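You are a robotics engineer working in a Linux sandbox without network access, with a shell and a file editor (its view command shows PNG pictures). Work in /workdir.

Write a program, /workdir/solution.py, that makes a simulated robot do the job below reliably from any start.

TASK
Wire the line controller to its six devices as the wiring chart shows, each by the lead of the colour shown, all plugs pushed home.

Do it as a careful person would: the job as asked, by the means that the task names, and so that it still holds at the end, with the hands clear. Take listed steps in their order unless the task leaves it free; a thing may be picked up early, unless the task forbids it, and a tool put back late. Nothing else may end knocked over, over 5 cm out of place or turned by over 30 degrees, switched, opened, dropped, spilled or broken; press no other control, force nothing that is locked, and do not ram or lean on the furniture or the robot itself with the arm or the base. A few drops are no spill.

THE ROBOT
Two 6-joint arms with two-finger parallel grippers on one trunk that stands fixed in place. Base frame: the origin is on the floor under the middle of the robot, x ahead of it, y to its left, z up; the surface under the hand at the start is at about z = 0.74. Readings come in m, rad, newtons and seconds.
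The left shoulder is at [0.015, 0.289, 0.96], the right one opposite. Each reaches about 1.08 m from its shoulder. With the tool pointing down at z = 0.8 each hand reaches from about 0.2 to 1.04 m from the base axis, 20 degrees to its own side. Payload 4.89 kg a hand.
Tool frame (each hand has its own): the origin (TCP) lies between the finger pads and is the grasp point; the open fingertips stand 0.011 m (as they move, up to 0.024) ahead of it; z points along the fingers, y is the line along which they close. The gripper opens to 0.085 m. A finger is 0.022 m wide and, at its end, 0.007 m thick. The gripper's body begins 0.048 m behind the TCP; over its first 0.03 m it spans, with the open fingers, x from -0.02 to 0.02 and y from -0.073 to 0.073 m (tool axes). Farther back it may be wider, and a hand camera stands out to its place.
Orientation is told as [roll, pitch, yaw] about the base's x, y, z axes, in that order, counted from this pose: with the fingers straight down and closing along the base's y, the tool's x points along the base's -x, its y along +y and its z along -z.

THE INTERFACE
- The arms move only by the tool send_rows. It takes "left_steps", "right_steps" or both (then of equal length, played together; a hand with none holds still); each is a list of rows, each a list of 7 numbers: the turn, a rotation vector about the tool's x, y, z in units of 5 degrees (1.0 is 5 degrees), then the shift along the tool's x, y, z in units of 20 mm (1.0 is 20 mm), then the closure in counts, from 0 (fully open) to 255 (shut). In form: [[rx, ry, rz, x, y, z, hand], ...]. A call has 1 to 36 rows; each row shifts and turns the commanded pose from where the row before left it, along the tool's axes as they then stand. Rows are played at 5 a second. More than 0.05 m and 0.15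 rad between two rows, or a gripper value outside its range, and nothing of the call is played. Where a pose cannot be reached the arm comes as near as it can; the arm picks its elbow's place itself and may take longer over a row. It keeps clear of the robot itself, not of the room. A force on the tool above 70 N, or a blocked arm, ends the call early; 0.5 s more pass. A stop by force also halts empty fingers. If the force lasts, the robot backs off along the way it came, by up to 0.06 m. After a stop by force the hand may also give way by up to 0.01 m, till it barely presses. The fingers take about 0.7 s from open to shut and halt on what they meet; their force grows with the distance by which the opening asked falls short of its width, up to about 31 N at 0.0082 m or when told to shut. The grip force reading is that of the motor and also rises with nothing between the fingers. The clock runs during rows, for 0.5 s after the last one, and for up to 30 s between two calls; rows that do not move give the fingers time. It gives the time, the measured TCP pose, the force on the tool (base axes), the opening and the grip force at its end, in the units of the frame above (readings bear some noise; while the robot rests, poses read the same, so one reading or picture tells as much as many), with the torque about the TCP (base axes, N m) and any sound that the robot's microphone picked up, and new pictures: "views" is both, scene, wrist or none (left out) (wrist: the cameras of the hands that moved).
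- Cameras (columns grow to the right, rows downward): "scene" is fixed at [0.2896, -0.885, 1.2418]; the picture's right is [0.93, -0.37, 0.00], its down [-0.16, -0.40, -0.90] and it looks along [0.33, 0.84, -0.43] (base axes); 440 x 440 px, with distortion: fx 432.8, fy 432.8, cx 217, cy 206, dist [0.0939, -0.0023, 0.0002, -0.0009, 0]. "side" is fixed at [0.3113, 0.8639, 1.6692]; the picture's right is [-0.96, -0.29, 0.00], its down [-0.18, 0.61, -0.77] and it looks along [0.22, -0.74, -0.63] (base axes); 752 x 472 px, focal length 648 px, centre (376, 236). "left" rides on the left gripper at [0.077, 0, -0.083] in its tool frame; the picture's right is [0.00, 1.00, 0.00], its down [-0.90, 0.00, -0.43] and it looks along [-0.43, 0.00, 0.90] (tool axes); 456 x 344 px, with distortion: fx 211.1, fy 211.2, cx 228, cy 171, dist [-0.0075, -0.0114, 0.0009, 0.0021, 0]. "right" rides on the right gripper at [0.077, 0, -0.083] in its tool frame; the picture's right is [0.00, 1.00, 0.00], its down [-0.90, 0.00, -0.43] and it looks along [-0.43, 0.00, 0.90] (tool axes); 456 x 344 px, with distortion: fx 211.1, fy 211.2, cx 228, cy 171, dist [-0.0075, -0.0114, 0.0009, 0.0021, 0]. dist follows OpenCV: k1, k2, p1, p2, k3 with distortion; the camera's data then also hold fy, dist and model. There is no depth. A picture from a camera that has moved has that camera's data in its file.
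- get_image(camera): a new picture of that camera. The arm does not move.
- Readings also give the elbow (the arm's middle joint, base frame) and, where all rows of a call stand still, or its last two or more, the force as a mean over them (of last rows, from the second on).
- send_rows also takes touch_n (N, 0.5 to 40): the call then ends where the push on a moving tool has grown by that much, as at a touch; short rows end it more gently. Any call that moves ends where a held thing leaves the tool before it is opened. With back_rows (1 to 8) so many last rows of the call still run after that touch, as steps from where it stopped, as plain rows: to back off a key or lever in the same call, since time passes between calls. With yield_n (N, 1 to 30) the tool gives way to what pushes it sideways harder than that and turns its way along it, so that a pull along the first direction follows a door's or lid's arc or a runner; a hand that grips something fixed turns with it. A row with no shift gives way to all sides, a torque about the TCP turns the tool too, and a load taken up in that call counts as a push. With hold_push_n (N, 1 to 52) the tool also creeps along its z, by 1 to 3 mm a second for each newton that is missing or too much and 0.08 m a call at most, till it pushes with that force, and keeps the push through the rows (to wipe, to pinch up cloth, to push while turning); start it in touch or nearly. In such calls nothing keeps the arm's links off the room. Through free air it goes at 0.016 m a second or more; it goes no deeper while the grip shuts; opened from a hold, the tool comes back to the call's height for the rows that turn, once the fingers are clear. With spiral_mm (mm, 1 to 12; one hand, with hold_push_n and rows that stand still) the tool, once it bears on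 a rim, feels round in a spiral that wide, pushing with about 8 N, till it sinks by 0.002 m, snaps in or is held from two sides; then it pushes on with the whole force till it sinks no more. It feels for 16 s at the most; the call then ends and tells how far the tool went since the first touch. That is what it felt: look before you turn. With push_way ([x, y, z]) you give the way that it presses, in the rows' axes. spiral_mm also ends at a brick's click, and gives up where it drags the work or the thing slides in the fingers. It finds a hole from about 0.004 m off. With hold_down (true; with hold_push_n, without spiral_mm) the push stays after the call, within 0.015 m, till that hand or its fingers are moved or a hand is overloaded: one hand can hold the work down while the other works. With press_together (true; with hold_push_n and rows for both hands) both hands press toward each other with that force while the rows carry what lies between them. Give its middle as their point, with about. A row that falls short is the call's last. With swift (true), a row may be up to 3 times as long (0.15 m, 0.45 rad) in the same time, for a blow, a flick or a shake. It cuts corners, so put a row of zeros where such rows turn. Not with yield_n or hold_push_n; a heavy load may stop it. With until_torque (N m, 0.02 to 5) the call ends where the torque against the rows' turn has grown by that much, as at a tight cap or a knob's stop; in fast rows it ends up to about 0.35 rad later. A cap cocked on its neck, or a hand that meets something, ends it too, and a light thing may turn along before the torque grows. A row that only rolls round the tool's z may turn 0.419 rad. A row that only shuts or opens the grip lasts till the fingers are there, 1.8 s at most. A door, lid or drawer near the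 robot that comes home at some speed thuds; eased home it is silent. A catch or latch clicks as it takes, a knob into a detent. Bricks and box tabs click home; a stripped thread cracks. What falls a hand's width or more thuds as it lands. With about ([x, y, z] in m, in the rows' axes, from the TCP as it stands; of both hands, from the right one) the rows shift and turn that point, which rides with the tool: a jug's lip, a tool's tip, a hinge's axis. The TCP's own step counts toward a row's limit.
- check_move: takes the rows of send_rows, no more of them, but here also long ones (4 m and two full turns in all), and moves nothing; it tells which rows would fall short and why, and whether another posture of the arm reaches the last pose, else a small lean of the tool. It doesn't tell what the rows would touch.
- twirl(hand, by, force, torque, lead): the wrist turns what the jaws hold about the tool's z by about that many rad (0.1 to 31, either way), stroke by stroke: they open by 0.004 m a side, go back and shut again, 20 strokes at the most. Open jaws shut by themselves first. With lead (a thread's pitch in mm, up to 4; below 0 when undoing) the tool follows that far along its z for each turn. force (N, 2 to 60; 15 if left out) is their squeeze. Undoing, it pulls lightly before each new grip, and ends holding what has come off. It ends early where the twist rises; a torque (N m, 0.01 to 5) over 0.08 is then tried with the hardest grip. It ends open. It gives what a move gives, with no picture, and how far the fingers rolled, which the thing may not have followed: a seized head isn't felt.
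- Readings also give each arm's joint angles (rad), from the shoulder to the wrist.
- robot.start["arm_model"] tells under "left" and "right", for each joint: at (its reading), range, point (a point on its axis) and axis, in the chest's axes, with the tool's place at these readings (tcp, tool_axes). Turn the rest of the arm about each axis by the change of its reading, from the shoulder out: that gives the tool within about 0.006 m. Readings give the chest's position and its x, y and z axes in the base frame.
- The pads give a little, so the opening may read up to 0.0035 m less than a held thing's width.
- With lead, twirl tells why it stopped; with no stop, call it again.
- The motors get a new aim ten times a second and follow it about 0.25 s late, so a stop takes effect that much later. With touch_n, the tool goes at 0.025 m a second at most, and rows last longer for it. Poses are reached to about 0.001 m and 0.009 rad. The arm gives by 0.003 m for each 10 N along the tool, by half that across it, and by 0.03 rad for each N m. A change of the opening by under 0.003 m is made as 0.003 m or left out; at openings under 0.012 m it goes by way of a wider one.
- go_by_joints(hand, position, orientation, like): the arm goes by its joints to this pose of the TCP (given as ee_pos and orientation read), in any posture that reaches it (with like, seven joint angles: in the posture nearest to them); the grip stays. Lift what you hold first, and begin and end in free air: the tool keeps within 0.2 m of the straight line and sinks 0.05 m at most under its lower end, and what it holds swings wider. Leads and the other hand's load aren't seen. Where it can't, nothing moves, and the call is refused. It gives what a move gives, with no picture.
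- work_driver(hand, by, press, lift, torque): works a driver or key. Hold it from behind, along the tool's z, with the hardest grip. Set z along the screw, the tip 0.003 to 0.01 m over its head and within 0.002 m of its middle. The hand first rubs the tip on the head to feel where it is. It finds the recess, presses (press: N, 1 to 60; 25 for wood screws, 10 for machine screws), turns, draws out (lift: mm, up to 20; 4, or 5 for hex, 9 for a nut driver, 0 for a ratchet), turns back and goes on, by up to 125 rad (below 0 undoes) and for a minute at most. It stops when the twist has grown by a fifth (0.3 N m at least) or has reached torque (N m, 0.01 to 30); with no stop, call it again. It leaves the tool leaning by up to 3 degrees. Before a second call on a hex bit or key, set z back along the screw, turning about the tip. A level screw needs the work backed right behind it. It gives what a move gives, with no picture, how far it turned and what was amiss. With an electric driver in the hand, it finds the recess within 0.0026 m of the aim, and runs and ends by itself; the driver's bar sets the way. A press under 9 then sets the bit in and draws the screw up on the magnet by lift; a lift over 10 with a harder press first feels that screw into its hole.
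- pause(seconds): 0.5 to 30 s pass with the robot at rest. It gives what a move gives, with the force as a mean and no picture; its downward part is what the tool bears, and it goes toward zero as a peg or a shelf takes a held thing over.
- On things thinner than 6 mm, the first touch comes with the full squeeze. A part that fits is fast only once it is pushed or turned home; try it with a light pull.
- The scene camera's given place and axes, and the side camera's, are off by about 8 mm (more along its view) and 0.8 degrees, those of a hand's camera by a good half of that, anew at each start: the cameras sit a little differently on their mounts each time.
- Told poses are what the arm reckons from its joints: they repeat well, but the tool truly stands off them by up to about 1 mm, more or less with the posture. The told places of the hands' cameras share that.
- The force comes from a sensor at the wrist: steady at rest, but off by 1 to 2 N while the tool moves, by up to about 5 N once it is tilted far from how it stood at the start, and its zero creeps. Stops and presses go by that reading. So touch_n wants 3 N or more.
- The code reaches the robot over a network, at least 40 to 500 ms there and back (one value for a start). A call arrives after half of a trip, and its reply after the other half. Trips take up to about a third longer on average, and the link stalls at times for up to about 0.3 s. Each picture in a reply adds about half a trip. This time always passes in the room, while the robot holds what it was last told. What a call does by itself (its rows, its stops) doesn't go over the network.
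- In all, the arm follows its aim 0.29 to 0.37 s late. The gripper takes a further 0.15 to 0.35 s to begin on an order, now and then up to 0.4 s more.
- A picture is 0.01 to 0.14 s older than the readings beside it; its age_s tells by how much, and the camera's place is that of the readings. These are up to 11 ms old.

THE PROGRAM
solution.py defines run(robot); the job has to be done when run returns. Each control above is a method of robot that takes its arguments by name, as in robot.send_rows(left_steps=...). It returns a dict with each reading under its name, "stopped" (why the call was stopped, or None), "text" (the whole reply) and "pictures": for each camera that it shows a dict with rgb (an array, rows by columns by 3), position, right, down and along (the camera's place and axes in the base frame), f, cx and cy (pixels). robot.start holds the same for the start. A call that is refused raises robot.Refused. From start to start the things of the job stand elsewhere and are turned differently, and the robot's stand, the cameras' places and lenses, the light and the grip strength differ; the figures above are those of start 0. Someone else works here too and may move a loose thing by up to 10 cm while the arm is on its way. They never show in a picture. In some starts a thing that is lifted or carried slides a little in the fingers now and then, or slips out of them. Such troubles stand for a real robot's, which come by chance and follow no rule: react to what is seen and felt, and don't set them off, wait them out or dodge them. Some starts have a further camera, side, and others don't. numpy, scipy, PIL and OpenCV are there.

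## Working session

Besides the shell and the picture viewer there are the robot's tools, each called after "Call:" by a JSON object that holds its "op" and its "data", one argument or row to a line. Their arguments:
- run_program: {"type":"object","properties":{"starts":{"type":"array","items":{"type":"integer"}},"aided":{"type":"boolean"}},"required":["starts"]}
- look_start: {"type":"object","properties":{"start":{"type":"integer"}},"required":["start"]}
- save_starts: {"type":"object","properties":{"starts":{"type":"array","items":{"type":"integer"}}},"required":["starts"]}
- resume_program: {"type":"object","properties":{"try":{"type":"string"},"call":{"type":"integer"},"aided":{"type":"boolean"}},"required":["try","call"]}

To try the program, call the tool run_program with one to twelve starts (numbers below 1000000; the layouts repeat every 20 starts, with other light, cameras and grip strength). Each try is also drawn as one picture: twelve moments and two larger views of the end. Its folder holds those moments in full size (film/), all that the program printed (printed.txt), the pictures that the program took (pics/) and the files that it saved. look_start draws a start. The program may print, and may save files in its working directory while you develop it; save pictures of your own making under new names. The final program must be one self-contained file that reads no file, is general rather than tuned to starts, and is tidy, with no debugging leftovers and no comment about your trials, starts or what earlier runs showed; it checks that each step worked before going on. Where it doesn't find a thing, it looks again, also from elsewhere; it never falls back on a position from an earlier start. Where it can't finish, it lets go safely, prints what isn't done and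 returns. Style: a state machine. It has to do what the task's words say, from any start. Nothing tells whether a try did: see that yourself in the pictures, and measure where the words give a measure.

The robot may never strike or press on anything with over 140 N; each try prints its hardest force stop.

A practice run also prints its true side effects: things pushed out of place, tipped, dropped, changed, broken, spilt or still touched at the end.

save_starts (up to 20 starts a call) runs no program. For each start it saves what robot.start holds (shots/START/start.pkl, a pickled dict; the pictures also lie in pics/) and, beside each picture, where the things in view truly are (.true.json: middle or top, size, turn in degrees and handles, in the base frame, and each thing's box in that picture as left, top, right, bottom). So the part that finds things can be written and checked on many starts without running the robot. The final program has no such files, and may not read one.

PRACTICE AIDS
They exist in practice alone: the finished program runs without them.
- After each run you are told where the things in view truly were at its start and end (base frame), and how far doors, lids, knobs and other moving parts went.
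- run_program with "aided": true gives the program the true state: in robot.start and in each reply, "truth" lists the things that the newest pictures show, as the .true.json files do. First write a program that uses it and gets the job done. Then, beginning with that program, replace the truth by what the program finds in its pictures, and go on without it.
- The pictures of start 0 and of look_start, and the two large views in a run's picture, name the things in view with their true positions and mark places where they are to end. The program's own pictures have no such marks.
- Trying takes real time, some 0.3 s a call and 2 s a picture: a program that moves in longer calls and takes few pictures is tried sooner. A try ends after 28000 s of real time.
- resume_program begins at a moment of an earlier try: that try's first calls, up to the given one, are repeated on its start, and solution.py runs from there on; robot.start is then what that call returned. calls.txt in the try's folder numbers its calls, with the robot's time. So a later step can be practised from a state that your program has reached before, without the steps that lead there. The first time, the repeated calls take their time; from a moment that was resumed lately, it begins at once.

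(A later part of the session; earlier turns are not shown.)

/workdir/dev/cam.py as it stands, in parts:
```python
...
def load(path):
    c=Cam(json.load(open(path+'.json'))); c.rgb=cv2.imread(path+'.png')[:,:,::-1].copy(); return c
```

View /workdir/tmp/m.png

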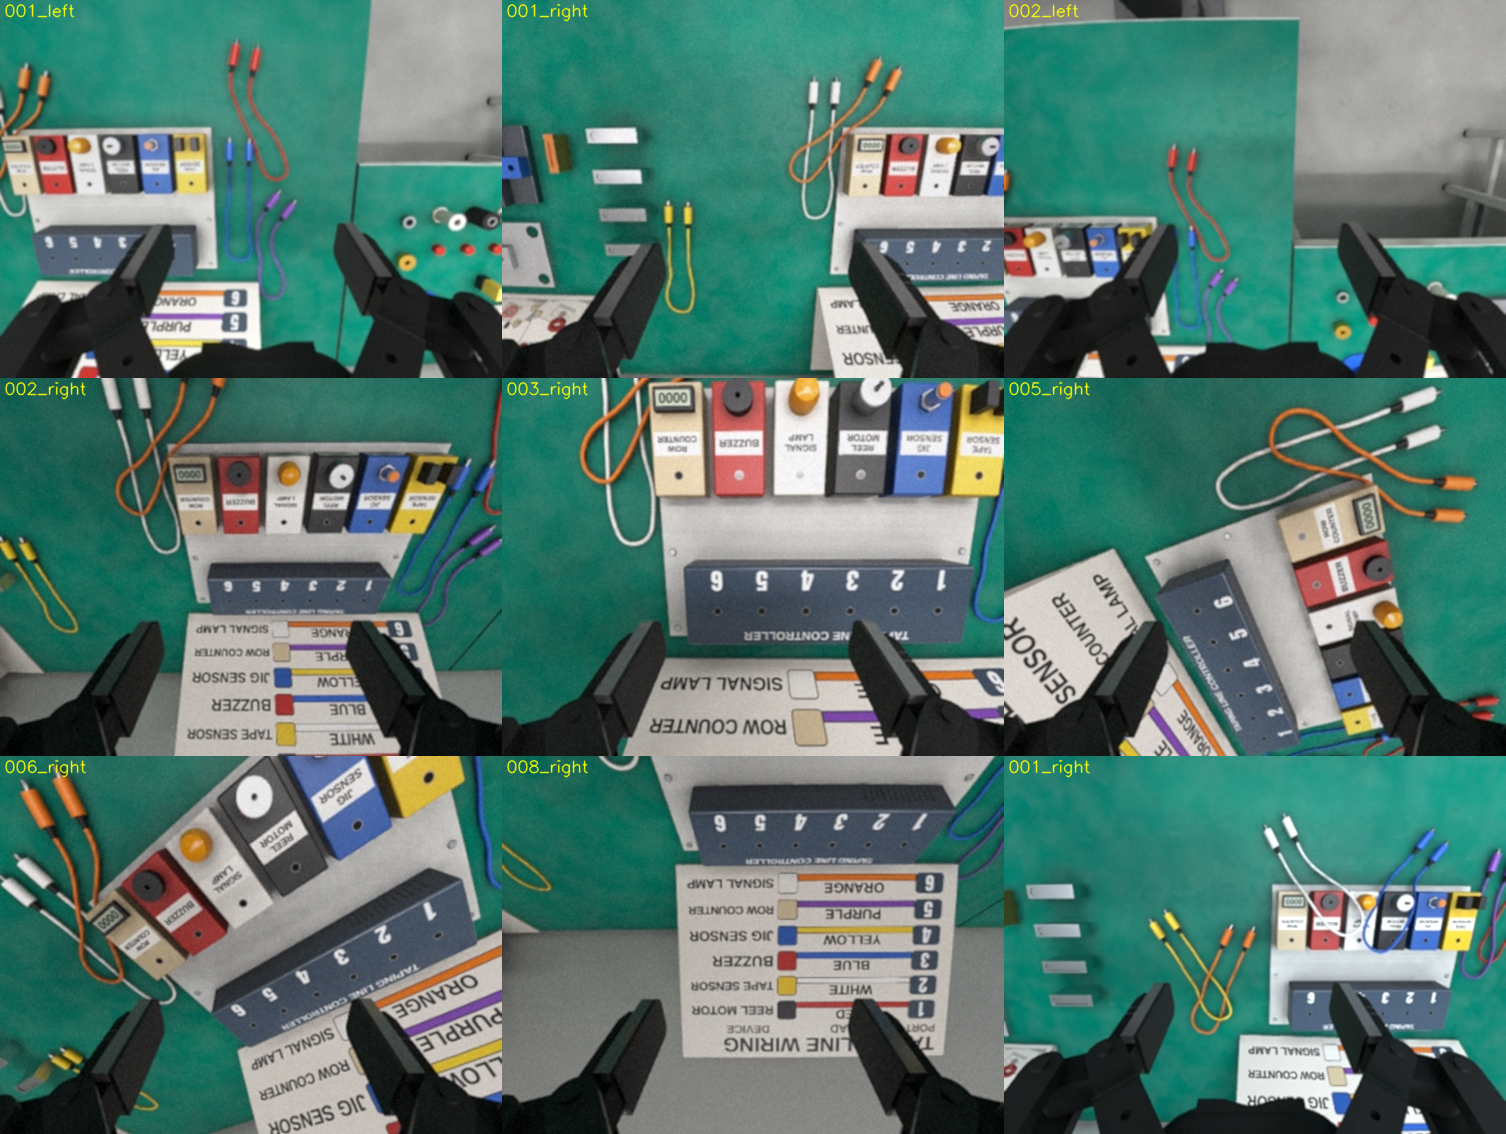

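```bash
cd /workdir; mkdir -p src; cat > src/a_head.py <<'E'
"""Wire the line controller to its six devices as the chart shows.

Every plug is taken off the bench with the hand leaning 45 degrees over its cord, so that a quarter
turn of the wrist stands it upright; it is then pushed into its socket until it snaps.
"""
import cv2
import numpy as np
from scipy.optimize import least_squares, linear_sum_assignment
from scipy.spatial.transform import Rotation

HANDS = ('left', 'right')
SIDE = {'left': 1, 'right': -1}
UP = np.array([0.0, 0.0, 1.0])
DOWN = np.diag([-1.0, 1.0, -1.0])
BENCH_Z = 0.74
CAMERA_AT = np.array([0.077, 0.0, -0.083])

# The board, in its own frame: origin on the bench under the middle of the device sockets, x toward
# the controller, y to the left. Sockets 0-5 are the devices' and 6-11 the ports 1-6, from the left.
DEVICE_TOP, PORT_TOP = 0.033, 0.047
SOCKETS = np.array([[0.0, 0.053 * (2.5 - i), DEVICE_TOP] for i in range(6)]
                   + [[0.120, 0.040 * (2.5 - i), PORT_TOP] for i in range(6)])
PLATE = (-0.084, 0.164, -0.162, 0.162)
CONTROLLER = (0.081, 0.154, -0.129, 0.129)
DEVICE_ROW = (-0.074, 0.016, -0.156, 0.156)


def unit(v):
    return np.asarray(v, float) / np.linalg.norm(v)


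def turn_z(angle):
    return Rotation.from_euler('z', angle).as_matrix()


def heading(angle):
    return np.array([np.cos(angle), np.sin(angle), 0.0])


def tool_axes(yaw=0.0, tilt=0.0):
    """Tool frame turned by yaw; a positive tilt swings the fingers toward the camera's side."""
    return Rotation.from_euler('ZY', [yaw, tilt]).as_matrix() @ DOWN


def within(points, box, margin=0.0):
    x, y = points[..., 0], points[..., 1]
    return (x > box[0] - margin) & (x < box[1] + margin) & (y > box[2] - margin) & (y < box[3] + margin)


E
cat > src/b_view.py <<'E'
# ---------------------------------------------------------------- pictures

class Camera:
    """What is learnt about a hand camera: its error on the mount and its colour cast."""

    def __init__(self):
        self.mount = np.zeros(6)
        self.balance = np.ones(3, np.float32)


class View:
    """One picture of a hand camera, with its geometry."""

    def __init__(self, picture, camera, gap):
        self.camera = camera
        self.raw = np.asarray(picture['rgb'], np.float32)
        self.told_place = np.array(picture['position'], float)
        u, _, vt = np.linalg.svd(np.array([picture['right'], picture['down'], picture['along']], float).T)
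        self.told_axes = u @ vt
        self.focal = np.array([picture['f'], picture.get('fy', picture['f'])], float)
        self.centre = np.array([picture['cx'], picture['cy']], float)
        self.dist = np.array(picture.get('dist', [0.0] * 5), float)
        self.free = self.clear_of_hand(gap)

    def clear_of_hand(self, gap):
        """Mask of the pixels that the hand's own fingers and body leave free."""
        height, width = self.raw.shape[:2]
        dark = (cv2.blur(self.raw, (3, 3)).max(axis=2) < 62).astype(np.uint8)
        dark[:height // 2] = 0
        _, labels = cv2.connectedComponents(cv2.morphologyEx(dark, cv2.MORPH_OPEN, np.ones((5, 5), np.uint8)))
        hand = np.isin(labels, np.setdiff1d(labels[-4], [0])).astype(np.uint8)
        tip = 0.024 - 0.013 * (gap / 0.085) ** 2
        for side in (-1, 1):
            box = np.array([[x, side * (gap / 2 + y), z] for x in (-0.012, 0.012) for y in (-0.001, 0.010)
                            for z in (tip + 0.001, tip - 0.05)]) - CAMERA_AT
            local = box @ np.array([[0, 1, 0], [-0.903, 0, -0.43], [-0.43, 0, 0.903]]).T - self.camera.mount[:3]
            cv2.fillConvexPoly(hand, cv2.convexHull(self.to_pixels(local).astype(np.int32)), 1)
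        free = 1 - cv2.dilate(hand, np.ones((9, 9), np.uint8))
        free[[0, -1]] = free[:, [0, -1]] = 0
        return free.astype(np.float32)

    @property
    def rgb(self):
        return self.raw * self.camera.balance

    def pose(self, mount=None):
        mount = self.camera.mount if mount is None else mount
        return (self.told_place + self.told_axes @ mount[:3],
                self.told_axes @ Rotation.from_rotvec(mount[3:]).as_matrix())

    def to_pixels(self, local):
        depth = np.maximum(local[..., 2], 1e-3)
        x, y = np.clip(local[..., 0] / depth, -2, 2), np.clip(local[..., 1] / depth, -2, 2)
        k1, k2, p1, p2, k3 = self.dist
        r = x * x + y * y
        gain = 1 + r * (k1 + r * (k2 + r * k3))
        return np.stack([x * gain + 2 * p1 * x * y + p2 * (r + 2 * x * x),
                         y * gain + p1 * (r + 2 * y * y) + 2 * p2 * x * y], -1) * self.focal + self.centre

    def project(self, points, mount=None):
        place, axes = self.pose(mount)
        return self.to_pixels((np.asarray(points) - place) @ axes)

    def sample(self, points, image=None):
        """Values of the picture (or of an image like it) at a 2-D array of points, and where they are seen."""
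        pixels = self.project(points).astype(np.float32)
        values = cv2.remap(self.rgb if image is None else image, pixels, None, cv2.INTER_LINEAR,
                           borderMode=cv2.BORDER_REPLICATE)
        return values, cv2.remap(self.free, pixels, None, cv2.INTER_NEAREST) > 0


def grid(box, z, step):
    """Points of a level rectangle; rows run along x, columns along y."""
    x, y = np.meshgrid(np.arange(box[0], box[1], step), np.arange(box[2], box[3], step), indexing='ij')
    return np.stack([x, y, np.full_like(x, z)], -1)


def greenness(rgb):
    """About 1 on the green bench top, 0 on anything else."""
    r, g, b = np.moveaxis(rgb, -1, 0)
    return np.clip(np.minimum((g - r) / (g + 10) - 0.15, (g - b) / (g + 10) + 0.12) * 5, 0, 1)


E
cat > src/c_board.py <<'E'
# ---------------------------------------------------------------- the board and the chart

class Board:
    def __init__(self, x, y, z, yaw):
        self.origin, self.yaw = np.array([x, y, z]), yaw
        self.axes = turn_z(yaw)

    def to_base(self, points):
        return np.asarray(points) @ self.axes.T + self.origin

    def to_board(self, points):
        return (np.asarray(points) - self.origin) @ self.axes

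    def socket(self, index):
        return self.to_base(SOCKETS[index])


def spot_board(views):
    """Rough pose of the board: a dark controller and a row of devices on a light plate."""
    step, reach = 0.004, 0.2
    area = (0.25, 1.15, -0.6, 0.6)
    layers = []
    for z, measure in ((0.0, 'green'), (DEVICE_TOP, 'green'), (0.005, 'light'), (PORT_TOP, 'slate')):
        points = grid(area, BENCH_Z + z, step)
        total, count = np.zeros(points.shape[:2], np.float32), np.full(points.shape[:2], 1e-3, np.float32)
        for view in views:
            rgb, seen = view.sample(points)
            level = np.percentile(view.rgb[view.free > 0].min(axis=1), 97)
            green = greenness(rgb)
            value = {'green': green > 0.5,
                     'light': rgb.min(axis=2) > 0.55 * level,
                     'slate': (green < 0.5) & (rgb.max(axis=2) < 0.65 * level) & (rgb[..., 2] > 1.1 * rgb[..., 0])}
            total += (2.0 * value[measure] - 1) * seen
            count += seen
        layers.append(total / count)
    patch = grid((-reach, reach + step / 2, -reach, reach + step / 2), 0.0, step)
    best = (-1.0, None)
    for yaw in np.radians(np.arange(-30, 30.1, 1.5)):
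        local = patch @ turn_z(yaw)
        trough = within(local, (0.035, 0.06, -0.15, 0.15))
        stencils = (1.0 * (within(local, PLATE, 0.025) & (local[..., 0] < 0.15)) - 2.0 * within(local, PLATE, 0.01)
                    + 1.0 * within(local, (-0.07, 0.17, -0.147, 0.147), 0.005),
                    -1.0 * within(local, DEVICE_ROW, -0.004),
                    1.0 * trough - 1.0 * within(local, CONTROLLER, -0.015),
                    2.0 * within(local, CONTROLLER) - 1.0 * within(local, (0.095, 0.154, -0.129, 0.129), 0.012))
        score = sum(cv2.matchTemplate(layer, (stencil / np.abs(stencil).sum()).astype(np.float32), cv2.TM_CCORR)
                    for layer, stencil in zip(layers, stencils)) / len(layers)
        i, j = np.unravel_index(score.argmax(), score.shape)
        if score[i, j] > best[0]:
            best = (score[i, j], Board(area[0] + reach + i * step, area[2] + reach + j * step, BENCH_Z, yaw))
    return best[1] if best[0] > 0.45 else None


def socket_response(view, board, index, reach):
    """How much each spot within reach of a socket's supposed place looks like a small disc on a plain top."""
    step, pad = 0.0005, 14
    half = int(round(reach / step)) + pad
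    offsets = grid((-half * step, (half + 0.5) * step) * 2, 0.0, step)
    rgb, seen = view.sample(board.to_base(SOCKETS[index] + offsets))
    rgb = np.log(rgb + 25)
    radius = np.hypot(*np.mgrid[-pad:pad + 1, -pad:pad + 1]) * step

    def mean(image, inner, outer):
        kernel = np.clip((outer - radius) / step + 0.5, 0, 1) * np.clip((radius - inner) / step + 0.5, 0, 1)
        return cv2.filter2D(image, -1, (kernel / kernel.sum()).astype(np.float32))

    around, square = mean(rgb, 0.0045, 0.0068), (rgb * rgb).sum(axis=2)
    rough = mean(square, 0.0045, 0.0068) - (around * around).sum(axis=2)
    differs = mean(square, -1, 0.0034) + ((around - 2 * mean(rgb, -1, 0.0034)) * around).sum(axis=2)
    response = np.sqrt(np.maximum(differs, 0)) - 1.3 * np.sqrt(np.maximum(rough, 0))
    response[mean(seen.astype(np.float32), -1, 0.0068) < 0.999] = 0
    return response[pad:-pad, pad:-pad], offsets[pad:-pad, pad:-pad]


def centre_of_socket(view, board, index, offset):
    """Refine a socket's place to the point about which its picture is symmetric; None where there is none."""
    rings = np.array([r * heading(a) for r in np.arange(0.001, 0.0051, 0.0005) for a in np.arange(12) * np.pi / 12])
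    image = np.log(cv2.GaussianBlur(view.rgb, (0, 0), 0.6) + 25)
    for step in (0.0004, 0.0001):
        trials = offset + grid((-4 * step, 4.5 * step) * 2, 0.0, step).reshape(-1, 1, 3)
        one, _ = view.sample(board.to_base(SOCKETS[index] + trials + rings), image)
        other, _ = view.sample(board.to_base(SOCKETS[index] + trials - rings), image)
        both = np.concatenate([one, other], axis=1)
        skew = ((one - other) ** 2).mean(axis=(1, 2)) / (both.var(axis=1).mean(axis=1) + 1e-5)
        offset = trials[skew.argmin(), 0]
    return board.to_base(SOCKETS[index] + offset) if skew.min() < 0.45 else None


def sight_sockets(view, board, reach):
    """Pixels of the sockets that a view shows, by index, when the board is known to within reach."""
    maps = [socket_response(view, board, index, reach + 0.003) for index in range(12)]
    offsets = maps[0][1]
    widened = [cv2.dilate(np.clip(response, 0, 0.15), np.ones((7, 7), np.uint8)) for response, _ in maps]
    best = (-1.0, None)
    for slant in np.linspace(-1, 1, 9) * reach * 4:
        shifts = slant * np.cross(UP, SOCKETS - SOCKETS.mean(axis=0))
        total = sum(np.roll(response, -np.round(shift[:2] / 0.0005).astype(int), (0, 1))
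                    for response, shift in zip(widened, shifts))
        total = cv2.blur(total, (5, 5))
        if total.max() > best[0]:
            best = (total.max(), offsets[np.unravel_index(total.argmax(), total.shape)] + shifts)
    sightings = {}
    for index, ((response, _), expected) in enumerate(zip(maps, best[1])):
        response = response * (np.linalg.norm(offsets - expected, axis=2) < 0.004)
        if response.max() > 0.04:
            point = centre_of_socket(view, board, index, offsets[np.unravel_index(response.argmax(), response.shape)])
            if point is not None:
                sightings[index] = view.project(point)
    return sightings


def calibrate(views, board):
    """Fit the board's pose and the camera's mount to the sockets in views from several sides."""
    camera = views[0].camera
    prior = np.array([0.004] * 3 + [0.008] * 3)
    for reach in (0.014, 0.003):
        sightings = [(view, sight_sockets(view, board, reach)) for view in views]
        sightings = [(view, list(found), np.array(list(found.values()))) for view, found in sightings if len(found) > 3]
        if len(sightings) < 3:
            return None

        def misses(x):
            sockets = Board(*x[:4]).to_base(SOCKETS)
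            return np.concatenate([view.project(sockets[indices], x[4:]) - pixels
                                   for view, indices, pixels in sightings])

        fit = least_squares(lambda x: np.r_[misses(x).ravel(), 0.4 * x[4:] / prior, 0.4 * (x[2] - BENCH_Z) / 0.01],
                            np.r_[board.origin, board.yaw, camera.mount], loss='soft_l1', f_scale=0.4, x_scale=1e-3)
        board, camera.mount = Board(*fit.x[:4]), fit.x[4:]
    errors = np.linalg.norm(misses(fit.x), axis=1)
    debug('calibration', len(errors), [len(s[1]) for s in sightings], np.percentile(errors, [50, 90, 100]).round(2), (fit.x * 1000).round(1))  # DEV
    return board if (errors < 1.0).sum() >= 22 else None


E
cat > dev/lib.py <<'E'
import glob,pickle,sys,time,json
def debug(*a): print(*a)
for f in sorted(glob.glob('/workdir/src/*.py')): exec(compile(open(f).read(),f,'exec'))
def save(name,rgb,scale=1):
    im=np.clip(rgb,0,255).astype(np.uint8)
    if scale!=1: im=cv2.resize(im,None,fx=scale,fy=scale,interpolation=cv2.INTER_CUBIC)
    cv2.imwrite('/workdir/tmp/'+name+'.png',im[...,::-1] if im.ndim==3 else im)
E
cat > dev/t_board.py <<'E'
exec(open('/workdir/dev/lib.py').read())
for s in range(20,32):
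    log=pickle.load(open(f'runs/006_start{s}/log.pkl','rb'))
    cams={h:Camera() for h in HANDS}
    V=[{h:View(p,cams[h],0.085) for h,p in o['pictures'].items()} for o in log]
    t=time.process_time()
    b=spot_board(list(V[0].values())); t1=time.process_time()
    print(s,b.origin.round(3),np.degrees(b.yaw).round(1),round(t1-t,2))
    b=calibrate([v['right'] for v in V[1:5]],b); print('   ',b is not None,round(time.process_time()-t1,2))
E
python3 dev/t_board.py
```

```text
20 [ 0.682 -0.136  0.74 ] 0.0 0.34
calibration 42 [11, 11, 10, 10] [0.11 0.17 0.22] [ 6.779e+02 -1.342e+02  7.411e+02  2.600e+00  4.000e-01 -4.600e+00
  3.000e-01  3.000e-01  2.600e+00 -3.100e+00]
    True 1.19
21 [0.682 0.008 0.74 ] 0.0 0.31
calibration 40 [10, 11, 8, 11] [0.15 0.32 0.89] [ 6.782e+02  1.440e+01  7.417e+02 -1.000e+00 -1.800e+00 -2.700e+00
  1.220e+01 -2.500e+00 -3.000e-01  6.500e+00]
    True 1.01
22 [ 0.582 -0.084  0.74 ] 0.0 0.31
calibration 29 [12, 9, 8] [0.11 0.23 0.27] [ 5.789e+02 -8.350e+01  7.443e+02 -3.600e+00  7.000e-01  9.000e-01
  1.500e+00 -9.400e+00  1.500e+00 -2.000e-01]
    True 1.0
23 [ 0.678 -0.124  0.74 ] -3.0 0.31
calibration 42 [11, 11, 10, 10] [0.13 0.25 0.32] [ 6.768e+02 -1.343e+02  7.422e+02 -2.200e+00 -5.200e+00 -1.000e-01
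  2.000e-01 -8.400e+00  2.000e+00  7.800e+00]
    True 1.1
24 [ 0.634 -0.076  0.74 ] 0.0 0.31
calibration 45 [12, 12, 10, 11] [0.18 0.31 0.42] [ 6.278e+02 -8.470e+01  7.426e+02  4.000e+00 -5.000e-01  3.000e-01
  1.700e+00 -2.200e+00  6.600e+00  2.400e+00]
    True 1.16
25 [ 0.682 -0.076  0.74 ] -1.5 0.3
calibration 41 [11, 11, 9, 10] [0.11 0.24 0.42] [679.2 -84.  741.3  -0.8  -1.   -2.    1.1  -4.2  -0.9  -1.7]
    True 1.08
26 [0.574 0.024 0.74 ] 0.0 0.3
calibration 27 [11, 7, 9] [0.11 0.17 0.22] [ 5.783e+02  1.600e+01  7.420e+02 -5.200e+00  8.000e-01  2.300e+00
 -4.600e+00 -3.100e+00 -1.200e+00 -7.000e-01]
    True 0.98
27 [ 0.682 -0.044  0.74 ] 0.0 0.31
calibration 41 [12, 8, 10, 11] [0.11 0.21 1.05] [ 6.798e+02 -3.570e+01  7.429e+02 -5.000e+00  4.300e+00  4.300e+00
 -5.000e-01 -5.200e+00  2.900e+00  4.600e+00]
    True 1.13
28 [0.626 0.016 0.74 ] 0.0 0.31
calibration 43 [12, 12, 8, 11] [0.09 0.2  0.24] [ 6.296e+02  1.540e+01  7.418e+02 -2.800e+00 -3.000e-01  3.900e+00
 -1.000e+00 -4.000e+00 -3.700e+00  3.200e+00]
    True 1.09
29 [0.634 0.012 0.74 ] 0.0 0.31
calibration 42 [12, 12, 8, 10] [0.1  0.18 0.34] [ 6.282e+02  1.490e+01  7.409e+02  0.000e+00  1.000e-01  9.000e-01
  3.700e+00 -5.300e+00 -4.600e+00  3.100e+00]
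    True 1.1
30 [ 0.63  -0.036  0.74 ] 0.0 0.31
calibration 41 [12, 12, 9, 8] [0.12 0.27 1.18] [630.2 -34.7 742.   -1.7   1.5   1.1  10.7  -2.7  -1.7   4.2]
    True 1.15
31 [ 0.67  -0.096  0.74 ] -1.5 0.29
calibration 41 [9, 11, 10, 11] [0.1  0.21 0.78] [ 6.800e+02 -8.600e+01  7.415e+02  2.000e+00  5.000e-01  3.000e-01
 -6.600e+00 -5.900e+00  1.030e+01 -4.400e+00]
    True 1.07
```

```bash
cd /workdir; cat > dev/t_geom.py <<'E'
exec(open('/workdir/dev/lib.py').read())
np.set_printoptions(suppress=True,linewidth=200)
def debug(*a): pass
D=[]
for s in range(20,32):
    log=pickle.load(open(f'runs/006_start{s}/log.pkl','rb'))
    cams={h:Camera() for h in HANDS}
    V=[{h:View(p,cams[h],0.085) for h,p in o['pictures'].items()} for o in log]
    b=spot_board(list(V[0].values())); vs=[v['right'] for v in V[1:5]]
    b=calibrate(vs,b)
    vs=[v['right'] for v in V]
    S=[(v,sight_sockets(v,b,0.003)) for v in vs]; S=[(v,list(f),np.array(list(f.values()))) for v,f in S if len(f)>3]
    D.append((b,cams['right'],S,V,log))
def res(x):
    So=SOCKETS.copy(); So[6:,0]+=x[0]; So[6:,2]+=x[1]; So[6:,1]*=1+x[2]; So[:6,1]*=1+x[3]; out=[]
    for k,(b,c,S,_,_) in enumerate(D):
        y=x[5+10*k:15+10*k]; P=Board(*y[:4]).to_base(So)
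        for v,i,p in S: out.append(((v.project(P[i],y[4:])-v.centre)*(1+x[4])+v.centre-p).ravel())
        out.append(.1*y[4:]/0.005)
    return np.concatenate(out)
x0=np.r_[np.zeros(5),np.concatenate([np.r_[b.origin,b.yaw,c.mount] for b,c,*_ in D])]
r=least_squares(res,x0,loss='soft_l1',f_scale=.3,x_scale=1e-3)
print(r.x[:5]*1000,np.median(abs(r.fun))); print((r.x[5:].reshape(-1,10)*1000).round(1))
# plug strips along the true axis
rows=[]
for b,c,S,V,log in D[:8]:
    row=[]
    for t in log[0]['truth']:
        if t['name'] in('white plug','yellow plug'):
            a=np.radians(t['yaw']-90); d=heading(a); n=np.cross(UP,d)
            g=grid((-.035,.035,-.012,.012),0,0.00025); P=np.array(t['centre'])+g[...,:1]*d+g[...,1:2]*n
            im,_=V[0]['right'].sample(P); im[[44,140,236],:8]=255,0,0; row.append(im)
    rows+=row[:2]
save('m',np.hstack(rows))
E
python3 dev/t_geom.py
```

```text
[ 0.04211231 -0.03655041  0.66284965  0.30378191  2.24614146] 0.07556717006673352
[[ 677.8 -134.   741.8    0.9    0.7   -4.6   -1.    -0.9    1.8   -1.6]
 [ 678.1   14.3  741.6    0.1   -1.7   -2.8   11.7   -3.    -1.     5.5]
 [ 579.   -84.5  744.5    2.2    0.     1.     0.9   -9.2    3.4   -5.6]
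 [ 676.9 -134.5  742.    -0.4   -4.8   -0.1    0.    -7.8    0.2    6. ]
 [ 627.8  -84.3  742.8    1.3   -0.2    0.4    0.9   -2.5    5.3    5.2]
 [ 679.2  -83.8  741.9   -1.6   -0.7   -2.1   -0.1   -5.5   -1.6   -1. ]
 [ 577.7   14.9  742.7    1.4   -0.2    2.5   -5.8   -3.1    2.    -6.6]
 [ 679.6  -36.2  742.6    0.9    3.7    4.    -0.8   -5.7    4.5   -0.7]
 [ 629.4   15.2  742.2   -0.5   -0.8    3.7   -2.    -5.3   -1.4    1.6]
 [ 628.2   15.1  741.4   -0.4    0.1    0.8    2.6   -6.    -4.5    3.7]
 [ 630.1  -34.9  742.5   -0.1    0.9    1.1    9.7   -3.2    0.6    3.3]
 [ 680.   -85.8  741.8   -0.1    0.5    0.3   -7.5   -6.7   10.3   -2.2]]
```

View /workdir/tmp/m.png

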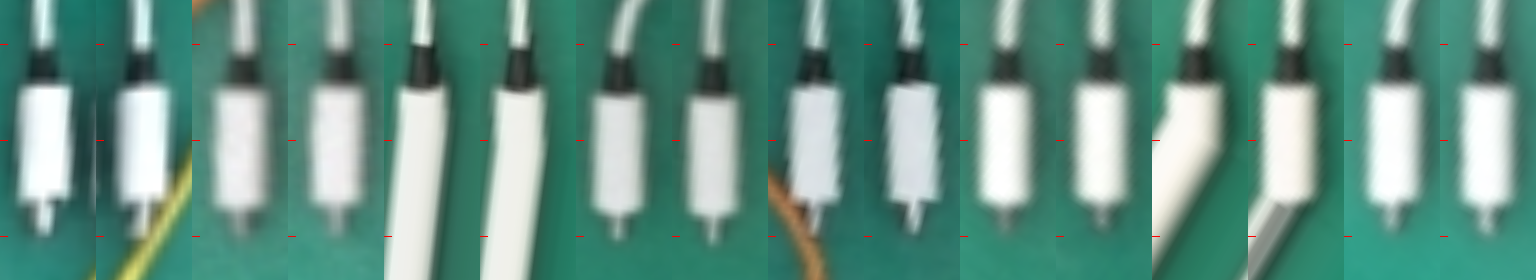

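```bash
cd /workdir; sed -i 's/DEVICE_TOP, PORT_TOP = 0.033, 0.047/DEVICE_TOP, PORT_TOP = 0.035, 0.049/' src/a_head.py; cat > dev/t_col.py <<'E'
exec(open('/workdir/dev/lib.py').read())
np.set_printoptions(suppress=True,linewidth=200)
def debug(*a): pass
C={}
for s in range(20,32):
    log=pickle.load(open(f'runs/006_start{s}/log.pkl','rb'))
    cams={h:Camera() for h in HANDS}
    V=[{h:View(p,cams[h],0.085) for h,p in o['pictures'].items()} for o in log]
    b=calibrate([v['right'] for v in V[1:5]],spot_board(list(V[0].values())))
    for h in HANDS:
        v=V[0][h]; rgb,seen=v.sample(b.to_base(grid((0.035,0.06,-.14,.14),0.005,0.002)))
        w=np.median(rgb[seen],axis=0); cams[h].balance=(w.mean()/w).astype(np.float32)
        g=np.median(v.rgb[(greenness(v.rgb)>.9)&(v.free>0)],axis=0)
        print(s,h,'plate',w.round(),'green',g.round(),(g/g[1]).round(2),round(w.mean()/g[1],2), 'finger',np.median(v.raw[v.free==0],axis=0))
        for t in log[0]['truth']:
            if 'plug' in t['name']:
                d=heading(np.radians(t['yaw']-90)); n=np.cross(UP,d)
                gg=grid((-.016,.016,-.012,.012),0,0.001); P=np.array(t['centre'])+gg[...,:1]*d+gg[...,1:2]*n
                im,seen=v.sample(P)
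                if seen.all():
                    bl=cv2.blur(im,(5,15)); k=np.linalg.norm(bl-g,axis=2)[7:-7,3:-3]; i,j=np.unravel_index(k.argmax(),k.shape)
                    C.setdefault(t['name'],[]).append(bl[7+i,3+j]/g[1])
for k,a in C.items():
    a=np.array(a); print(k,len(a),np.median(a,0).round(2),np.percentile(a,[5,95],axis=0).round(2).tolist())
E
python3 dev/t_col.py
```

```text
20 left plate [239. 245. 249.] green [ 49. 158. 139.] [0.31 1.   0.88] 1.54 finger [36. 45. 45.]
20 right plate [222. 237. 243.] green [ 43. 143. 124.] [0.3  1.   0.87] 1.64 finger [35. 47. 48.]
21 left plate [208. 207. 204.] green [ 45. 141. 123.] [0.32 1.   0.87] 1.46 finger [32. 35. 34.]
21 right plate [213. 210. 208.] green [ 42. 132. 114.] [0.31 1.   0.87] 1.59 finger [36. 42. 41.]
22 left plate [206. 206. 197.] green [ 39. 126. 109.] [0.31 1.   0.86] 1.61 finger [30. 34. 32.]
22 right plate [202. 203. 193.] green [ 33. 115.  97.] [0.28 1.   0.85] 1.74 finger [26. 30. 27.]
23 left plate [179. 183. 175.] green [ 35. 116. 100.] [0.3  1.   0.86] 1.54 finger [25. 30. 28.]
23 right plate [168. 171. 164.] green [ 32. 107.  92.] [0.3  1.   0.86] 1.57 finger [25. 30. 28.]
24 left plate [214. 223. 224.] green [ 42. 138. 120.] [0.31 1.   0.87] 1.6 finger [29. 37. 37.]
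24 right plate [189. 199. 201.] green [ 32. 117. 100.] [0.27 1.   0.86] 1.67 finger [24. 31. 30.]
25 left plate [223. 220. 208.] green [ 42. 139. 121.] [0.3  1.   0.87] 1.56 finger [33. 37. 34.]
25 right plate [210. 214. 207.] green [ 37. 118. 103.] [0.31 1.   0.87] 1.78 finger [28. 36. 34.]
26 left plate [190. 190. 180.] green [ 36. 117. 100.] [0.31 1.   0.86] 1.6 finger [22. 26. 24.]
26 right plate [220. 218. 204.] green [ 39. 122. 104.] [0.32 1.   0.85] 1.76 finger [25. 30. 26.]
27 left plate [220. 221. 211.] green [ 44. 143. 125.] [0.31 1.   0.87] 1.52 finger [35. 43. 40.]
27 right plate [206. 211. 208.] green [ 41. 131. 114.] [0.31 1.   0.87] 1.59 finger [28. 35. 33.]
28 left plate [248. 235. 221.] green [ 46. 141. 121.] [0.33 1.   0.86] 1.67 finger [33. 37. 32.]
28 right plate [236. 234. 223.] green [ 45. 139. 118.] [0.32 1.   0.85] 1.66 finger [31. 37. 32.]
29 left plate [254. 254. 254.] green [ 57. 172. 145.] [0.33 1.   0.85] 1.48 finger [39. 44. 42.]
29 right plate [204. 214. 212.] green [ 38. 124. 107.] [0.31 1.   0.87] 1.7 finger [29. 37. 35.]
30 left plate [183. 218. 227.] green [ 40. 131. 114.] [0.31 1.   0.87] 1.6 finger [20. 32. 34.]
30 right plate [189. 190. 179.] green [ 33. 112.  96.] [0.3  1.   0.86] 1.67 finger [27. 32. 30.]
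31 left plate [193. 212. 221.] green [ 38. 131. 114.] [0.29 1.   0.87] 1.59 finger [24. 34. 35.]
31 right plate [212. 222. 226.] green [ 40. 130. 113.] [0.31 1.   0.87] 1.7 finger [27. 34. 34.]
red plug 20 [1.73 0.73 0.71] [[1.51, 0.53, 0.49], [1.88, 0.82, 0.8]]
blue plug 35 [0.73 1.11 1.81] [[0.44, 0.82, 1.48], [0.86, 1.23, 2.08]]
purple plug 26 [1.28 0.91 1.68] [[1.07, 0.75, 1.42], [1.37, 0.99, 1.79]]
white plug 20 [1.99 1.93 1.93] [[1.74, 1.76, 1.71], [2.13, 2.11, 2.18]]
yellow plug 23 [1.94 1.72 0.67] [[1.77, 1.57, 0.49], [2.06, 1.9, 1.09]]
```

```bash
cd /workdir; cat > src/d_leads.py <<'E'
# ---------------------------------------------------------------- plugs and cords

# Lead colours: hue in degrees, its tolerance, and the colour in units of the bench's green.
COLOURS = {'red': (2, 12, (1.50, 0.50, 0.45)), 'orange': (25, 10, (1.75, 0.95, 0.42)),
           'yellow': (49, 12, (1.75, 1.52, 0.52)), 'blue': (217, 16, (0.42, 0.80, 1.55)),
           'purple': (273, 22, (1.02, 0.62, 1.40)), 'white': (None, None, (1.70, 1.68, 1.66))}
BENCH_GREEN = np.array([0.31, 1.0, 0.865], np.float32)
PLUG_RADIUS, HALF_BODY, TO_TIP, TO_CORD = 0.006, 0.014, 0.0235, 0.024


def ramp(value, low, high):
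    return np.clip((value - low) / (high - low), 0, 1)


def balance_colours(views, board):
    """Set the camera's white balance from the board's grey plate."""
    samples = []
    for view in views:
        rgb, seen = view.sample(board.to_base(grid((0.035, 0.06, -0.14, 0.14), 0.005, 0.002)), view.raw)
        samples.append(rgb[seen & (rgb.min(axis=2) > 100)])
    samples = np.concatenate(samples)
    samples = samples[samples.max(axis=1) <= max(250, np.percentile(samples.max(axis=1), 20))]
    grey = np.median(samples / samples.mean(axis=1, keepdims=True), axis=0)
    views[0].camera.balance = (1 / grey).astype(np.float32)


def likeness(shade, colour):
    """How well colours, given in units of the bench's green, match a lead's own (0 to 1)."""
    hue, saturation, value = cv2.split(cv2.cvtColor(shade, cv2.COLOR_RGB2HSV))
    own_hue, tolerance, own = COLOURS[colour]
    if own_hue is None:
        return ramp(saturation, 0.32, 0.18) * ramp(value, 0.95, 1.25)
    off = np.abs((hue - own_hue + 180) % 360 - 180) / tolerance
    return ramp(off, 1.4, 0.8) * ramp(saturation, 0.22, 0.36) * ramp(value / max(own), 0.48, 0.66)


class Plug:
    """A plug as seen: the middle of its body and the way its pin points."""

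    def __init__(self, colour, centre, way, score=0.0):
        self.colour, self.centre, self.way, self.score = colour, np.array(centre), unit(way), score

    def along(self, distance):
        return self.centre + distance * self.way


def stencil(alongs, acrosses):
    return np.array([(a, c) for a in alongs for c in acrosses]) * 0.001


PLUG_PARTS = {'body': stencil((-12.5, -9, -4.5, 0, 4.5, 9, 12.5), (-4, 0, 4)),
              'flank': stencil((-11, -5.5, 0, 5.5, 11), (-8, 8)),
              'ends': stencil((-16.5, 16.5), (-4.5, 4.5)),
              'sleeve': stencil((-16.5, -19, -21), (-1, 1)),
              'pin': stencil((17, 19, 21), (-1, 1)),
              'cord': stencil((-28, -32), (-3, -1.5, 0, 1.5, 3))}


def plug_scores(view, colour, centres, ways):
    """How well a plug at each of these poses matches the picture; 1 is a clean plug on a plain ground."""
    across = np.cross(ways, centres - view.pose()[0])
    across /= np.linalg.norm(across, axis=1, keepdims=True) + 1e-9
    spots = np.concatenate(list(PLUG_PARTS.values()))
    points = centres[:, None] + spots[:, :1] * ways[:, None] + spots[:, 1:] * across[:, None]
    values, seen = view.sample(points, view.layers(colour))
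    values[~seen] = 0
    cuts = np.cumsum([len(part) for part in PLUG_PARTS.values()])[:-1]
    own, dark = (dict(zip(PLUG_PARTS, np.split(values[..., k], cuts, axis=1))) for k in (0, 1))
    shape = own['body'].mean(axis=1) - 0.5 * own['flank'].mean(axis=1) - 0.25 * own['ends'].mean(axis=1)
    sleeve = dark['sleeve'].mean(axis=1) - 0.3 * dark['pin'].mean(axis=1)
    return 0.65 * shape + 0.25 * sleeve + 0.1 * own['cord'].max(axis=1)


def fit_lying_plug(view, colour, centre):
    """The best level pose of a plug near a point."""
    angle = 0.0
    for step, turns in ((0.0025, np.arange(-18, 18) * 10), (0.001, np.arange(-3, 4) * 3.0),
                        (0.0003, np.arange(-3, 4) * 1.0)):
        shifts = grid((-3 * step, 3.5 * step) * 2, 0.0, step).reshape(-1, 3)
        angles = np.repeat(angle + np.radians(turns), len(shifts))
        centres = centre + np.tile(shifts, (len(turns), 1))
        scores = plug_scores(view, colour, centres, np.c_[np.cos(angles), np.sin(angles), 0 * angles])
        best = scores >= scores.max() - (0.004 if step < 0.001 else 0.0)
        best &= np.abs(angles - angles[scores.argmax()]) < 0.2
        centre, angle = centres[best].mean(axis=0), angles[best].mean()
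    return Plug(colour, centre, heading(angle), scores.max())


def lying_plugs(view, board, colours, area):
    """The plugs of these colours that lie on the bench within an area of the board's frame."""
    local = grid(area, PLUG_RADIUS, 0.002)
    points = board.to_base(local)
    found = []
    for colour in colours:
        values, seen = view.sample(points, view.layers(colour))
        thick = cv2.GaussianBlur(values[..., 0] * seen * ~behind_board(view, board, local), (0, 0), 2.0)
        peak = cv2.GaussianBlur(thick, (0, 0), 2.0) * (thick > 0.55)
        spots = np.argwhere((peak > 0) & (peak >= cv2.dilate(peak, np.ones((7, 7), np.uint8))))
        spots = sorted(map(tuple, spots), key=lambda spot: abs(peak[spot] - 0.65))[:10]
        found += [fit_lying_plug(view, colour, points[spot]) for spot in spots]
    return distinct([plug for plug in found if plug.score > 0.55])


def distinct(plugs):
    kept = []
    for plug in sorted(plugs, key=lambda plug: -plug.score):
        if all(np.linalg.norm(plug.centre - other.centre) > 0.0105 for other in kept):
            kept.append(plug)
    return kept


def behind_board(view, board, local):
    """Which of these points of the board's frame lie under the board or are hidden by what stands on it."""
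    eye = board.to_board(view.pose()[0])
    hidden = within(local, PLATE, -0.004)
    for box, top in ((DEVICE_ROW, DEVICE_TOP), (CONTROLLER, PORT_TOP)):
        for z in (top / 3, top * 2 / 3, top):
            hidden |= within(local + (eye - local) * (z - local[..., 2:]) / (eye[2] - local[..., 2:]), box)
    return hidden


E
python3 - <<'E'
s=open('/workdir/src/b_view.py').read()
s=s.replace("        self.free = self.clear_of_hand(gap)\n","        self.free = self.clear_of_hand(gap)\n        self.cache = {}\n")
s=s.replace('''    def pose(self, mount=None):''','''    @property
    def shade(self):
        """The picture in units of the bench's green, which evens out the exposure."""
        if 'shade' not in self.cache:
            rgb = self.rgb
            green = rgb[..., 1][(greenness(rgb) > 0.9) & (self.free > 0)]
            if len(green) > 8000:
                self.camera.level = float(np.percentile(green, 60))
            self.cache['shade'] = rgb / np.float32(self.camera.level)
        return self.cache['shade']

    def layers(self, colour):
        """Two images in one: the likeness to a lead's colour, and to the black of a plug's sleeve."""
        if colour not in self.cache:
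            self.cache[colour] = cv2.merge([likeness(self.shade, colour), ramp(self.shade.max(axis=2), 0.85, 0.45)])
        return self.cache[colour]

    def pose(self, mount=None):''')
s=s.replace("        self.balance = np.ones(3, np.float32)\n","        self.balance = np.ones(3, np.float32)\n        self.level = 130.0\n")
open('/workdir/src/b_view.py','w').write(s)
E
cat > dev/t_plug.py <<'E'
exec(open('/workdir/dev/lib.py').read())
np.set_printoptions(suppress=True,linewidth=200)
def debug(*a): pass
ims=[];E=[]
for s in range(20,32):
    log=pickle.load(open(f'runs/006_start{s}/log.pkl','rb'))
    cams={h:Camera() for h in HANDS}
    V=[{h:View(p,cams[h],0.085) for h,p in o['pictures'].items()} for o in log]
    b=calibrate([v['right'] for v in V[1:5]],spot_board(list(V[0].values())))
    balance_colours([v['right'] for v in V[1:5]],b); balance_colours([V[0]['left']],b)
    t0=time.process_time(); F=[]
    for v in (V[0]['left'],V[0]['right'],V[1]['left']):
        F+=lying_plugs(v,b,COLOURS,(-0.4,0.3,-0.6,0.5))
    dt=time.process_time()-t0; F=distinct(F)
    T=[t for t in log[0]['truth'] if 'plug' in t['name']]; msg=''
    used=set()
    for t in T:
        d=heading(np.radians(t['yaw']-90)); c=np.array(t['centre'])
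        m=[p for p in F if p.colour==t['name'].split()[0] and np.linalg.norm(p.centre-c)<0.013]
        if not m: msg+=f" MISS {t['name']} {t['centre']}"; continue
        used.add(m[0]); E.append([(m[0].centre-c)@d*1000,(m[0].centre-c)@np.cross(UP,d)*1000,np.degrees(np.arcsin(np.cross(d,m[0].way)[2])),m[0].score,c[1]<-.1])
        if d@m[0].way<0: msg+=f" FLIP {t['name']} {t['yaw']}"
    print(s,round(dt,2),len(F),msg,[(p.colour,p.centre[:2].round(2).tolist(),round(float(p.score),2)) for p in F if p not in used])
    if s in (22,26,28,31):
        row=[]
        for v in (V[0]['right'],V[0]['left']):
            im=np.zeros_like(v.raw)+60*v.free[...,None]
            for c in COLOURS: im=np.maximum(im,v.layers(c)[...,:1]*np.array(COLOURS[c][2])*140)
            row+=[v.rgb,im]
        ims.append(np.hstack(row))
E=np.array(E); print(E[E[:,4]>0].mean(0).round(2),E[E[:,4]>0].std(0).round(2),np.sort(E[:,3])[:10].round(2))
save('m',np.vstack(ims),0.85)
E
python3 dev/t_plug.py
```

```text
20 1.58 24  [('orange', [0.6, -0.33], 0.99), ('orange', [0.6, -0.36], 0.98), ('blue', [0.51, -0.08], 0.95), ('blue', [0.51, -0.05], 0.95), ('yellow', [0.84, 0.37], 0.72), ('orange', [0.91, -0.2], 0.67), ('orange', [0.91, -0.15], 0.66), ('purple', [0.96, -0.25], 0.65), ('purple', [0.96, -0.1], 0.64), ('white', [0.59, 0.01], 0.61), ('white', [0.89, -0.16], 0.59), ('white', [0.89, -0.16], 0.59), ('white', [0.59, -0.11], 0.58), ('white', [0.94, -0.71], 0.56)]
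21 1.52 28  FLIP yellow plug -94.0 [('orange', [0.52, -0.11], 0.97), ('orange', [0.53, -0.08], 0.95), ('white', [0.88, 0.04], 0.66), ('orange', [0.9, 0.16], 0.65), ('orange', [0.89, 0.1], 0.64), ('purple', [0.95, 0.18], 0.64), ('purple', [0.95, 0.12], 0.63), ('orange', [0.9, 0.07], 0.62), ('orange', [0.89, 0.17], 0.62), ('white', [0.9, 0.21], 0.61), ('white', [0.88, 0.07], 0.61), ('white', [0.59, 0.16], 0.59), ('white', [0.59, 0.08], 0.57), ('white', [0.95, 0.07], 0.57), ('white', [0.87, 0.18], 0.56), ('white', [0.59, 0.13], 0.56), ('white', [0.8, 0.17], 0.55), ('yellow', [0.82, 0.52], 0.55)]
22 1.5 37  MISS white plug [0.424, -0.239, 0.746] [('orange', [0.58, -0.31], 0.99), ('orange', [0.59, -0.27], 0.98), ('orange', [0.81, -0.14], 0.67), ('white', [0.79, -0.0], 0.67), ('white', [0.79, -0.14], 0.66), ('orange', [0.8, -0.02], 0.64), ('white', [0.79, -0.03], 0.64), ('purple', [0.84, 0.01], 0.63), ('white', [0.79, 0.04], 0.63), ('white', [0.79, -0.08], 0.63), ('orange', [0.8, 0.04], 0.63), ('white', [0.86, 0.12], 0.63), ('orange', [0.8, -0.03], 0.62), ('orange', [0.8, -0.1], 0.61), ('purple', [0.84, -0.15], 0.6), ('orange', [0.8, -0.05], 0.6), ('orange', [0.8, 0.0], 0.6), ('white', [0.88, -0.08], 0.59), ('purple', [0.85, 0.05], 0.59), ('blue', [0.25, 0.42], 0.59), ('white', [0.86, -0.11], 0.58), ('white', [0.89, 0.13], 0.58), ('purple', [0.84, -0.11], 0.57), ('purple', [0.85, -0.08], 0.57), ('yellow', [0.73, 0.42], 0.57), ('purple', [0.84, -0.17], 0.56), ('yellow', [0.74, 0.41], 0.56), ('white', [0.86, -0.06], 0.56)]
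23 1.41 24  [('blue', [0.53, 0.03], 0.96), ('blue', [0.51, -0.0], 0.96), ('red', [0.55, 0.09], 0.93), ('orange', [0.58, -0.33], 0.89), ('orange', [0.58, -0.36], 0.86), ('white', [0.87, -0.17], 0.64), ('white', [0.89, 0.07], 0.64), ('purple', [0.95, -0.13], 0.64), ('orange', [0.89, -0.15], 0.64), ('blue', [0.56, 0.0], 0.63), ('yellow', [0.83, 0.36], 0.6), ('orange', [0.89, -0.18], 0.6), ('blue', [0.59, 0.03], 0.59), ('white', [0.59, 0.0], 0.58)]
24 1.45 31  [('orange', [0.46, -0.24], 0.95), ('orange', [0.48, -0.21], 0.94), ('white', [0.84, 0.12], 0.68), ('white', [0.86, 0.12], 0.67), ('orange', [0.85, -0.07], 0.67), ('orange', [0.84, 0.11], 0.67), ('orange', [0.84, 0.01], 0.64), ('purple', [0.89, -0.1], 0.64), ('purple', [0.89, 0.15], 0.63), ('blue', [0.57, 0.11], 0.62), ('white', [0.83, 0.03], 0.62), ('white', [0.83, 0.1], 0.62), ('orange', [0.84, 0.06], 0.62), ('white', [0.89, 0.19], 0.62), ('purple', [0.89, 0.1], 0.61), ('white', [0.83, 0.05], 0.61), ('white', [0.91, 0.11], 0.6), ('white', [0.83, 0.08], 0.6), ('white', [0.92, 0.07], 0.59), ('white', [0.9, 0.12], 0.56), ('yellow', [0.79, 0.42], 0.56)]
25 1.33 22  [('orange', [0.53, -0.14], 0.96), ('orange', [0.55, -0.17], 0.95), ('orange', [0.91, -0.16], 0.68), ('orange', [0.91, -0.11], 0.67), ('purple', [0.96, -0.11], 0.64), ('white', [0.9, -0.1], 0.6), ('orange', [0.58, -0.15], 0.59), ('blue', [0.64, 0.12], 0.58), ('white', [0.61, 0.07], 0.58), ('white', [0.75, 0.07], 0.56), ('white', [0.92, -0.68], 0.56), ('white', [0.93, -0.66], 0.55)]
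26 1.33 26  MISS white plug [0.416, -0.183, 0.746] MISS white plug [0.433, -0.21, 0.746] FLIP blue plug 96.0 FLIP blue plug 116.0 [('orange', [0.65, -0.18], 0.97), ('orange', [0.65, -0.22], 0.95), ('orange', [0.64, -0.17], 0.84), ('white', [0.86, 0.18], 0.65), ('orange', [0.81, -0.02], 0.64), ('white', [0.83, 0.16], 0.63), ('white', [0.79, 0.05], 0.62), ('blue', [0.49, 0.19], 0.61), ('white', [0.79, -0.02], 0.6), ('white', [0.79, 0.01], 0.6), ('purple', [0.85, 0.05], 0.6), ('orange', [0.81, 0.05], 0.59), ('white', [0.83, -0.04], 0.59), ('orange', [0.8, -0.04], 0.58), ('white', [0.82, -0.01], 0.57), ('blue', [0.52, 0.2], 0.57), ('white', [0.8, -0.58], 0.57), ('white', [0.49, 0.17], 0.57)]
27 1.38 30  [('orange', [0.5, -0.16], 0.98), ('orange', [0.49, -0.13], 0.96), ('orange', [0.91, 0.2], 0.69), ('orange', [0.91, 0.09], 0.68), ('orange', [0.92, 0.12], 0.68), ('white', [0.93, 0.26], 0.65), ('orange', [0.92, 0.21], 0.63), ('orange', [0.92, 0.17], 0.63), ('orange', [0.93, 0.2], 0.63), ('purple', [0.97, 0.07], 0.62), ('orange', [0.92, 0.16], 0.62), ('white', [0.89, 0.12], 0.61), ('white', [0.98, -0.09], 0.6), ('orange', [0.58, -0.17], 0.59), ('purple', [0.97, 0.14], 0.59), ('purple', [0.97, 0.12], 0.58), ('purple', [0.97, 0.2], 0.58), ('white', [0.84, -0.18], 0.56), ('white', [0.95, 0.21], 0.56), ('orange', [0.57, -0.16], 0.56)]
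28 1.38 24  MISS yellow plug [0.471, -0.256, 0.746] MISS yellow plug [0.457, -0.285, 0.746] [('orange', [0.45, -0.09], 0.87), ('orange', [0.46, -0.06], 0.85), ('white', [0.84, 0.16], 0.67), ('white', [0.87, 0.16], 0.67), ('orange', [0.86, 0.13], 0.65), ('purple', [0.91, 0.09], 0.64), ('white', [0.85, 0.13], 0.64), ('orange', [0.86, 0.02], 0.64), ('purple', [0.91, 0.19], 0.62), ('yellow', [0.79, 0.52], 0.61), ('white', [0.93, -0.21], 0.6), ('white', [0.92, 0.15], 0.6), ('white', [0.85, 0.09], 0.6), ('white', [0.84, 0.17], 0.58), ('white', [0.89, 0.08], 0.57), ('white', [0.89, 0.16], 0.56)]
29 1.4 31  [('orange', [0.46, -0.07], 0.96), ('orange', [0.46, -0.1], 0.96), ('white', [0.84, 0.15], 0.69), ('purple', [0.88, -0.08], 0.68), ('white', [0.85, 0.12], 0.65), ('white', [0.82, -0.02], 0.65), ('white', [0.9, 0.1], 0.63), ('orange', [0.83, 0.0], 0.63), ('purple', [0.88, 0.15], 0.63), ('white', [0.93, 0.09], 0.63), ('white', [0.82, 0.06], 0.62), ('white', [0.82, 0.08], 0.62), ('yellow', [0.8, 0.52], 0.61), ('white', [0.82, 0.01], 0.61), ('orange', [0.83, 0.07], 0.61), ('purple', [0.88, 0.1], 0.6), ('orange', [0.54, -0.14], 0.6), ('purple', [0.88, 0.04], 0.59), ('white', [0.87, 0.11], 0.59), ('orange', [0.83, -0.06], 0.57), ('white', [0.82, -0.08], 0.56)]
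30 1.39 33  [('orange', [0.6, -0.23], 0.98), ('orange', [0.6, -0.27], 0.89), ('white', [0.86, 0.16], 0.68), ('white', [0.83, 0.0], 0.65), ('white', [0.83, 0.13], 0.64), ('orange', [0.84, 0.12], 0.63), ('orange', [0.85, 0.06], 0.63), ('yellow', [0.77, 0.47], 0.62), ('white', [0.83, 0.05], 0.62), ('orange', [0.85, 0.13], 0.61), ('white', [0.83, 0.09], 0.61), ('white', [0.55, 0.11], 0.6), ('purple', [0.9, 0.17], 0.6), ('orange', [0.84, 0.03], 0.6), ('white', [0.9, 0.06], 0.6), ('orange', [0.85, 0.1], 0.6), ('white', [0.89, -0.62], 0.59), ('white', [0.91, 0.15], 0.59), ('white', [0.78, -0.19], 0.59), ('purple', [0.89, 0.07], 0.58), ('white', [0.55, 0.02], 0.58), ('purple', [0.89, 0.11], 0.56), ('white', [0.94, 0.12], 0.55)]
31 1.23 19  [('orange', [0.68, -0.32], 0.94), ('orange', [0.69, -0.29], 0.94), ('orange', [0.9, -0.13], 0.67), ('white', [0.54, -0.2], 0.67), ('orange', [0.9, -0.09], 0.66), ('white', [0.89, -0.08], 0.66), ('blue', [0.58, -0.01], 0.65), ('white', [0.89, 0.06], 0.6), ('orange', [0.9, 0.06], 0.56)]
[ 0.61  0.08 -0.29  0.95  1.  ] [1.39 1.05 2.13 0.07 0.  ] [0.6  0.69 0.75 0.77 0.85 0.86 0.86 0.87 0.88 0.89]
```

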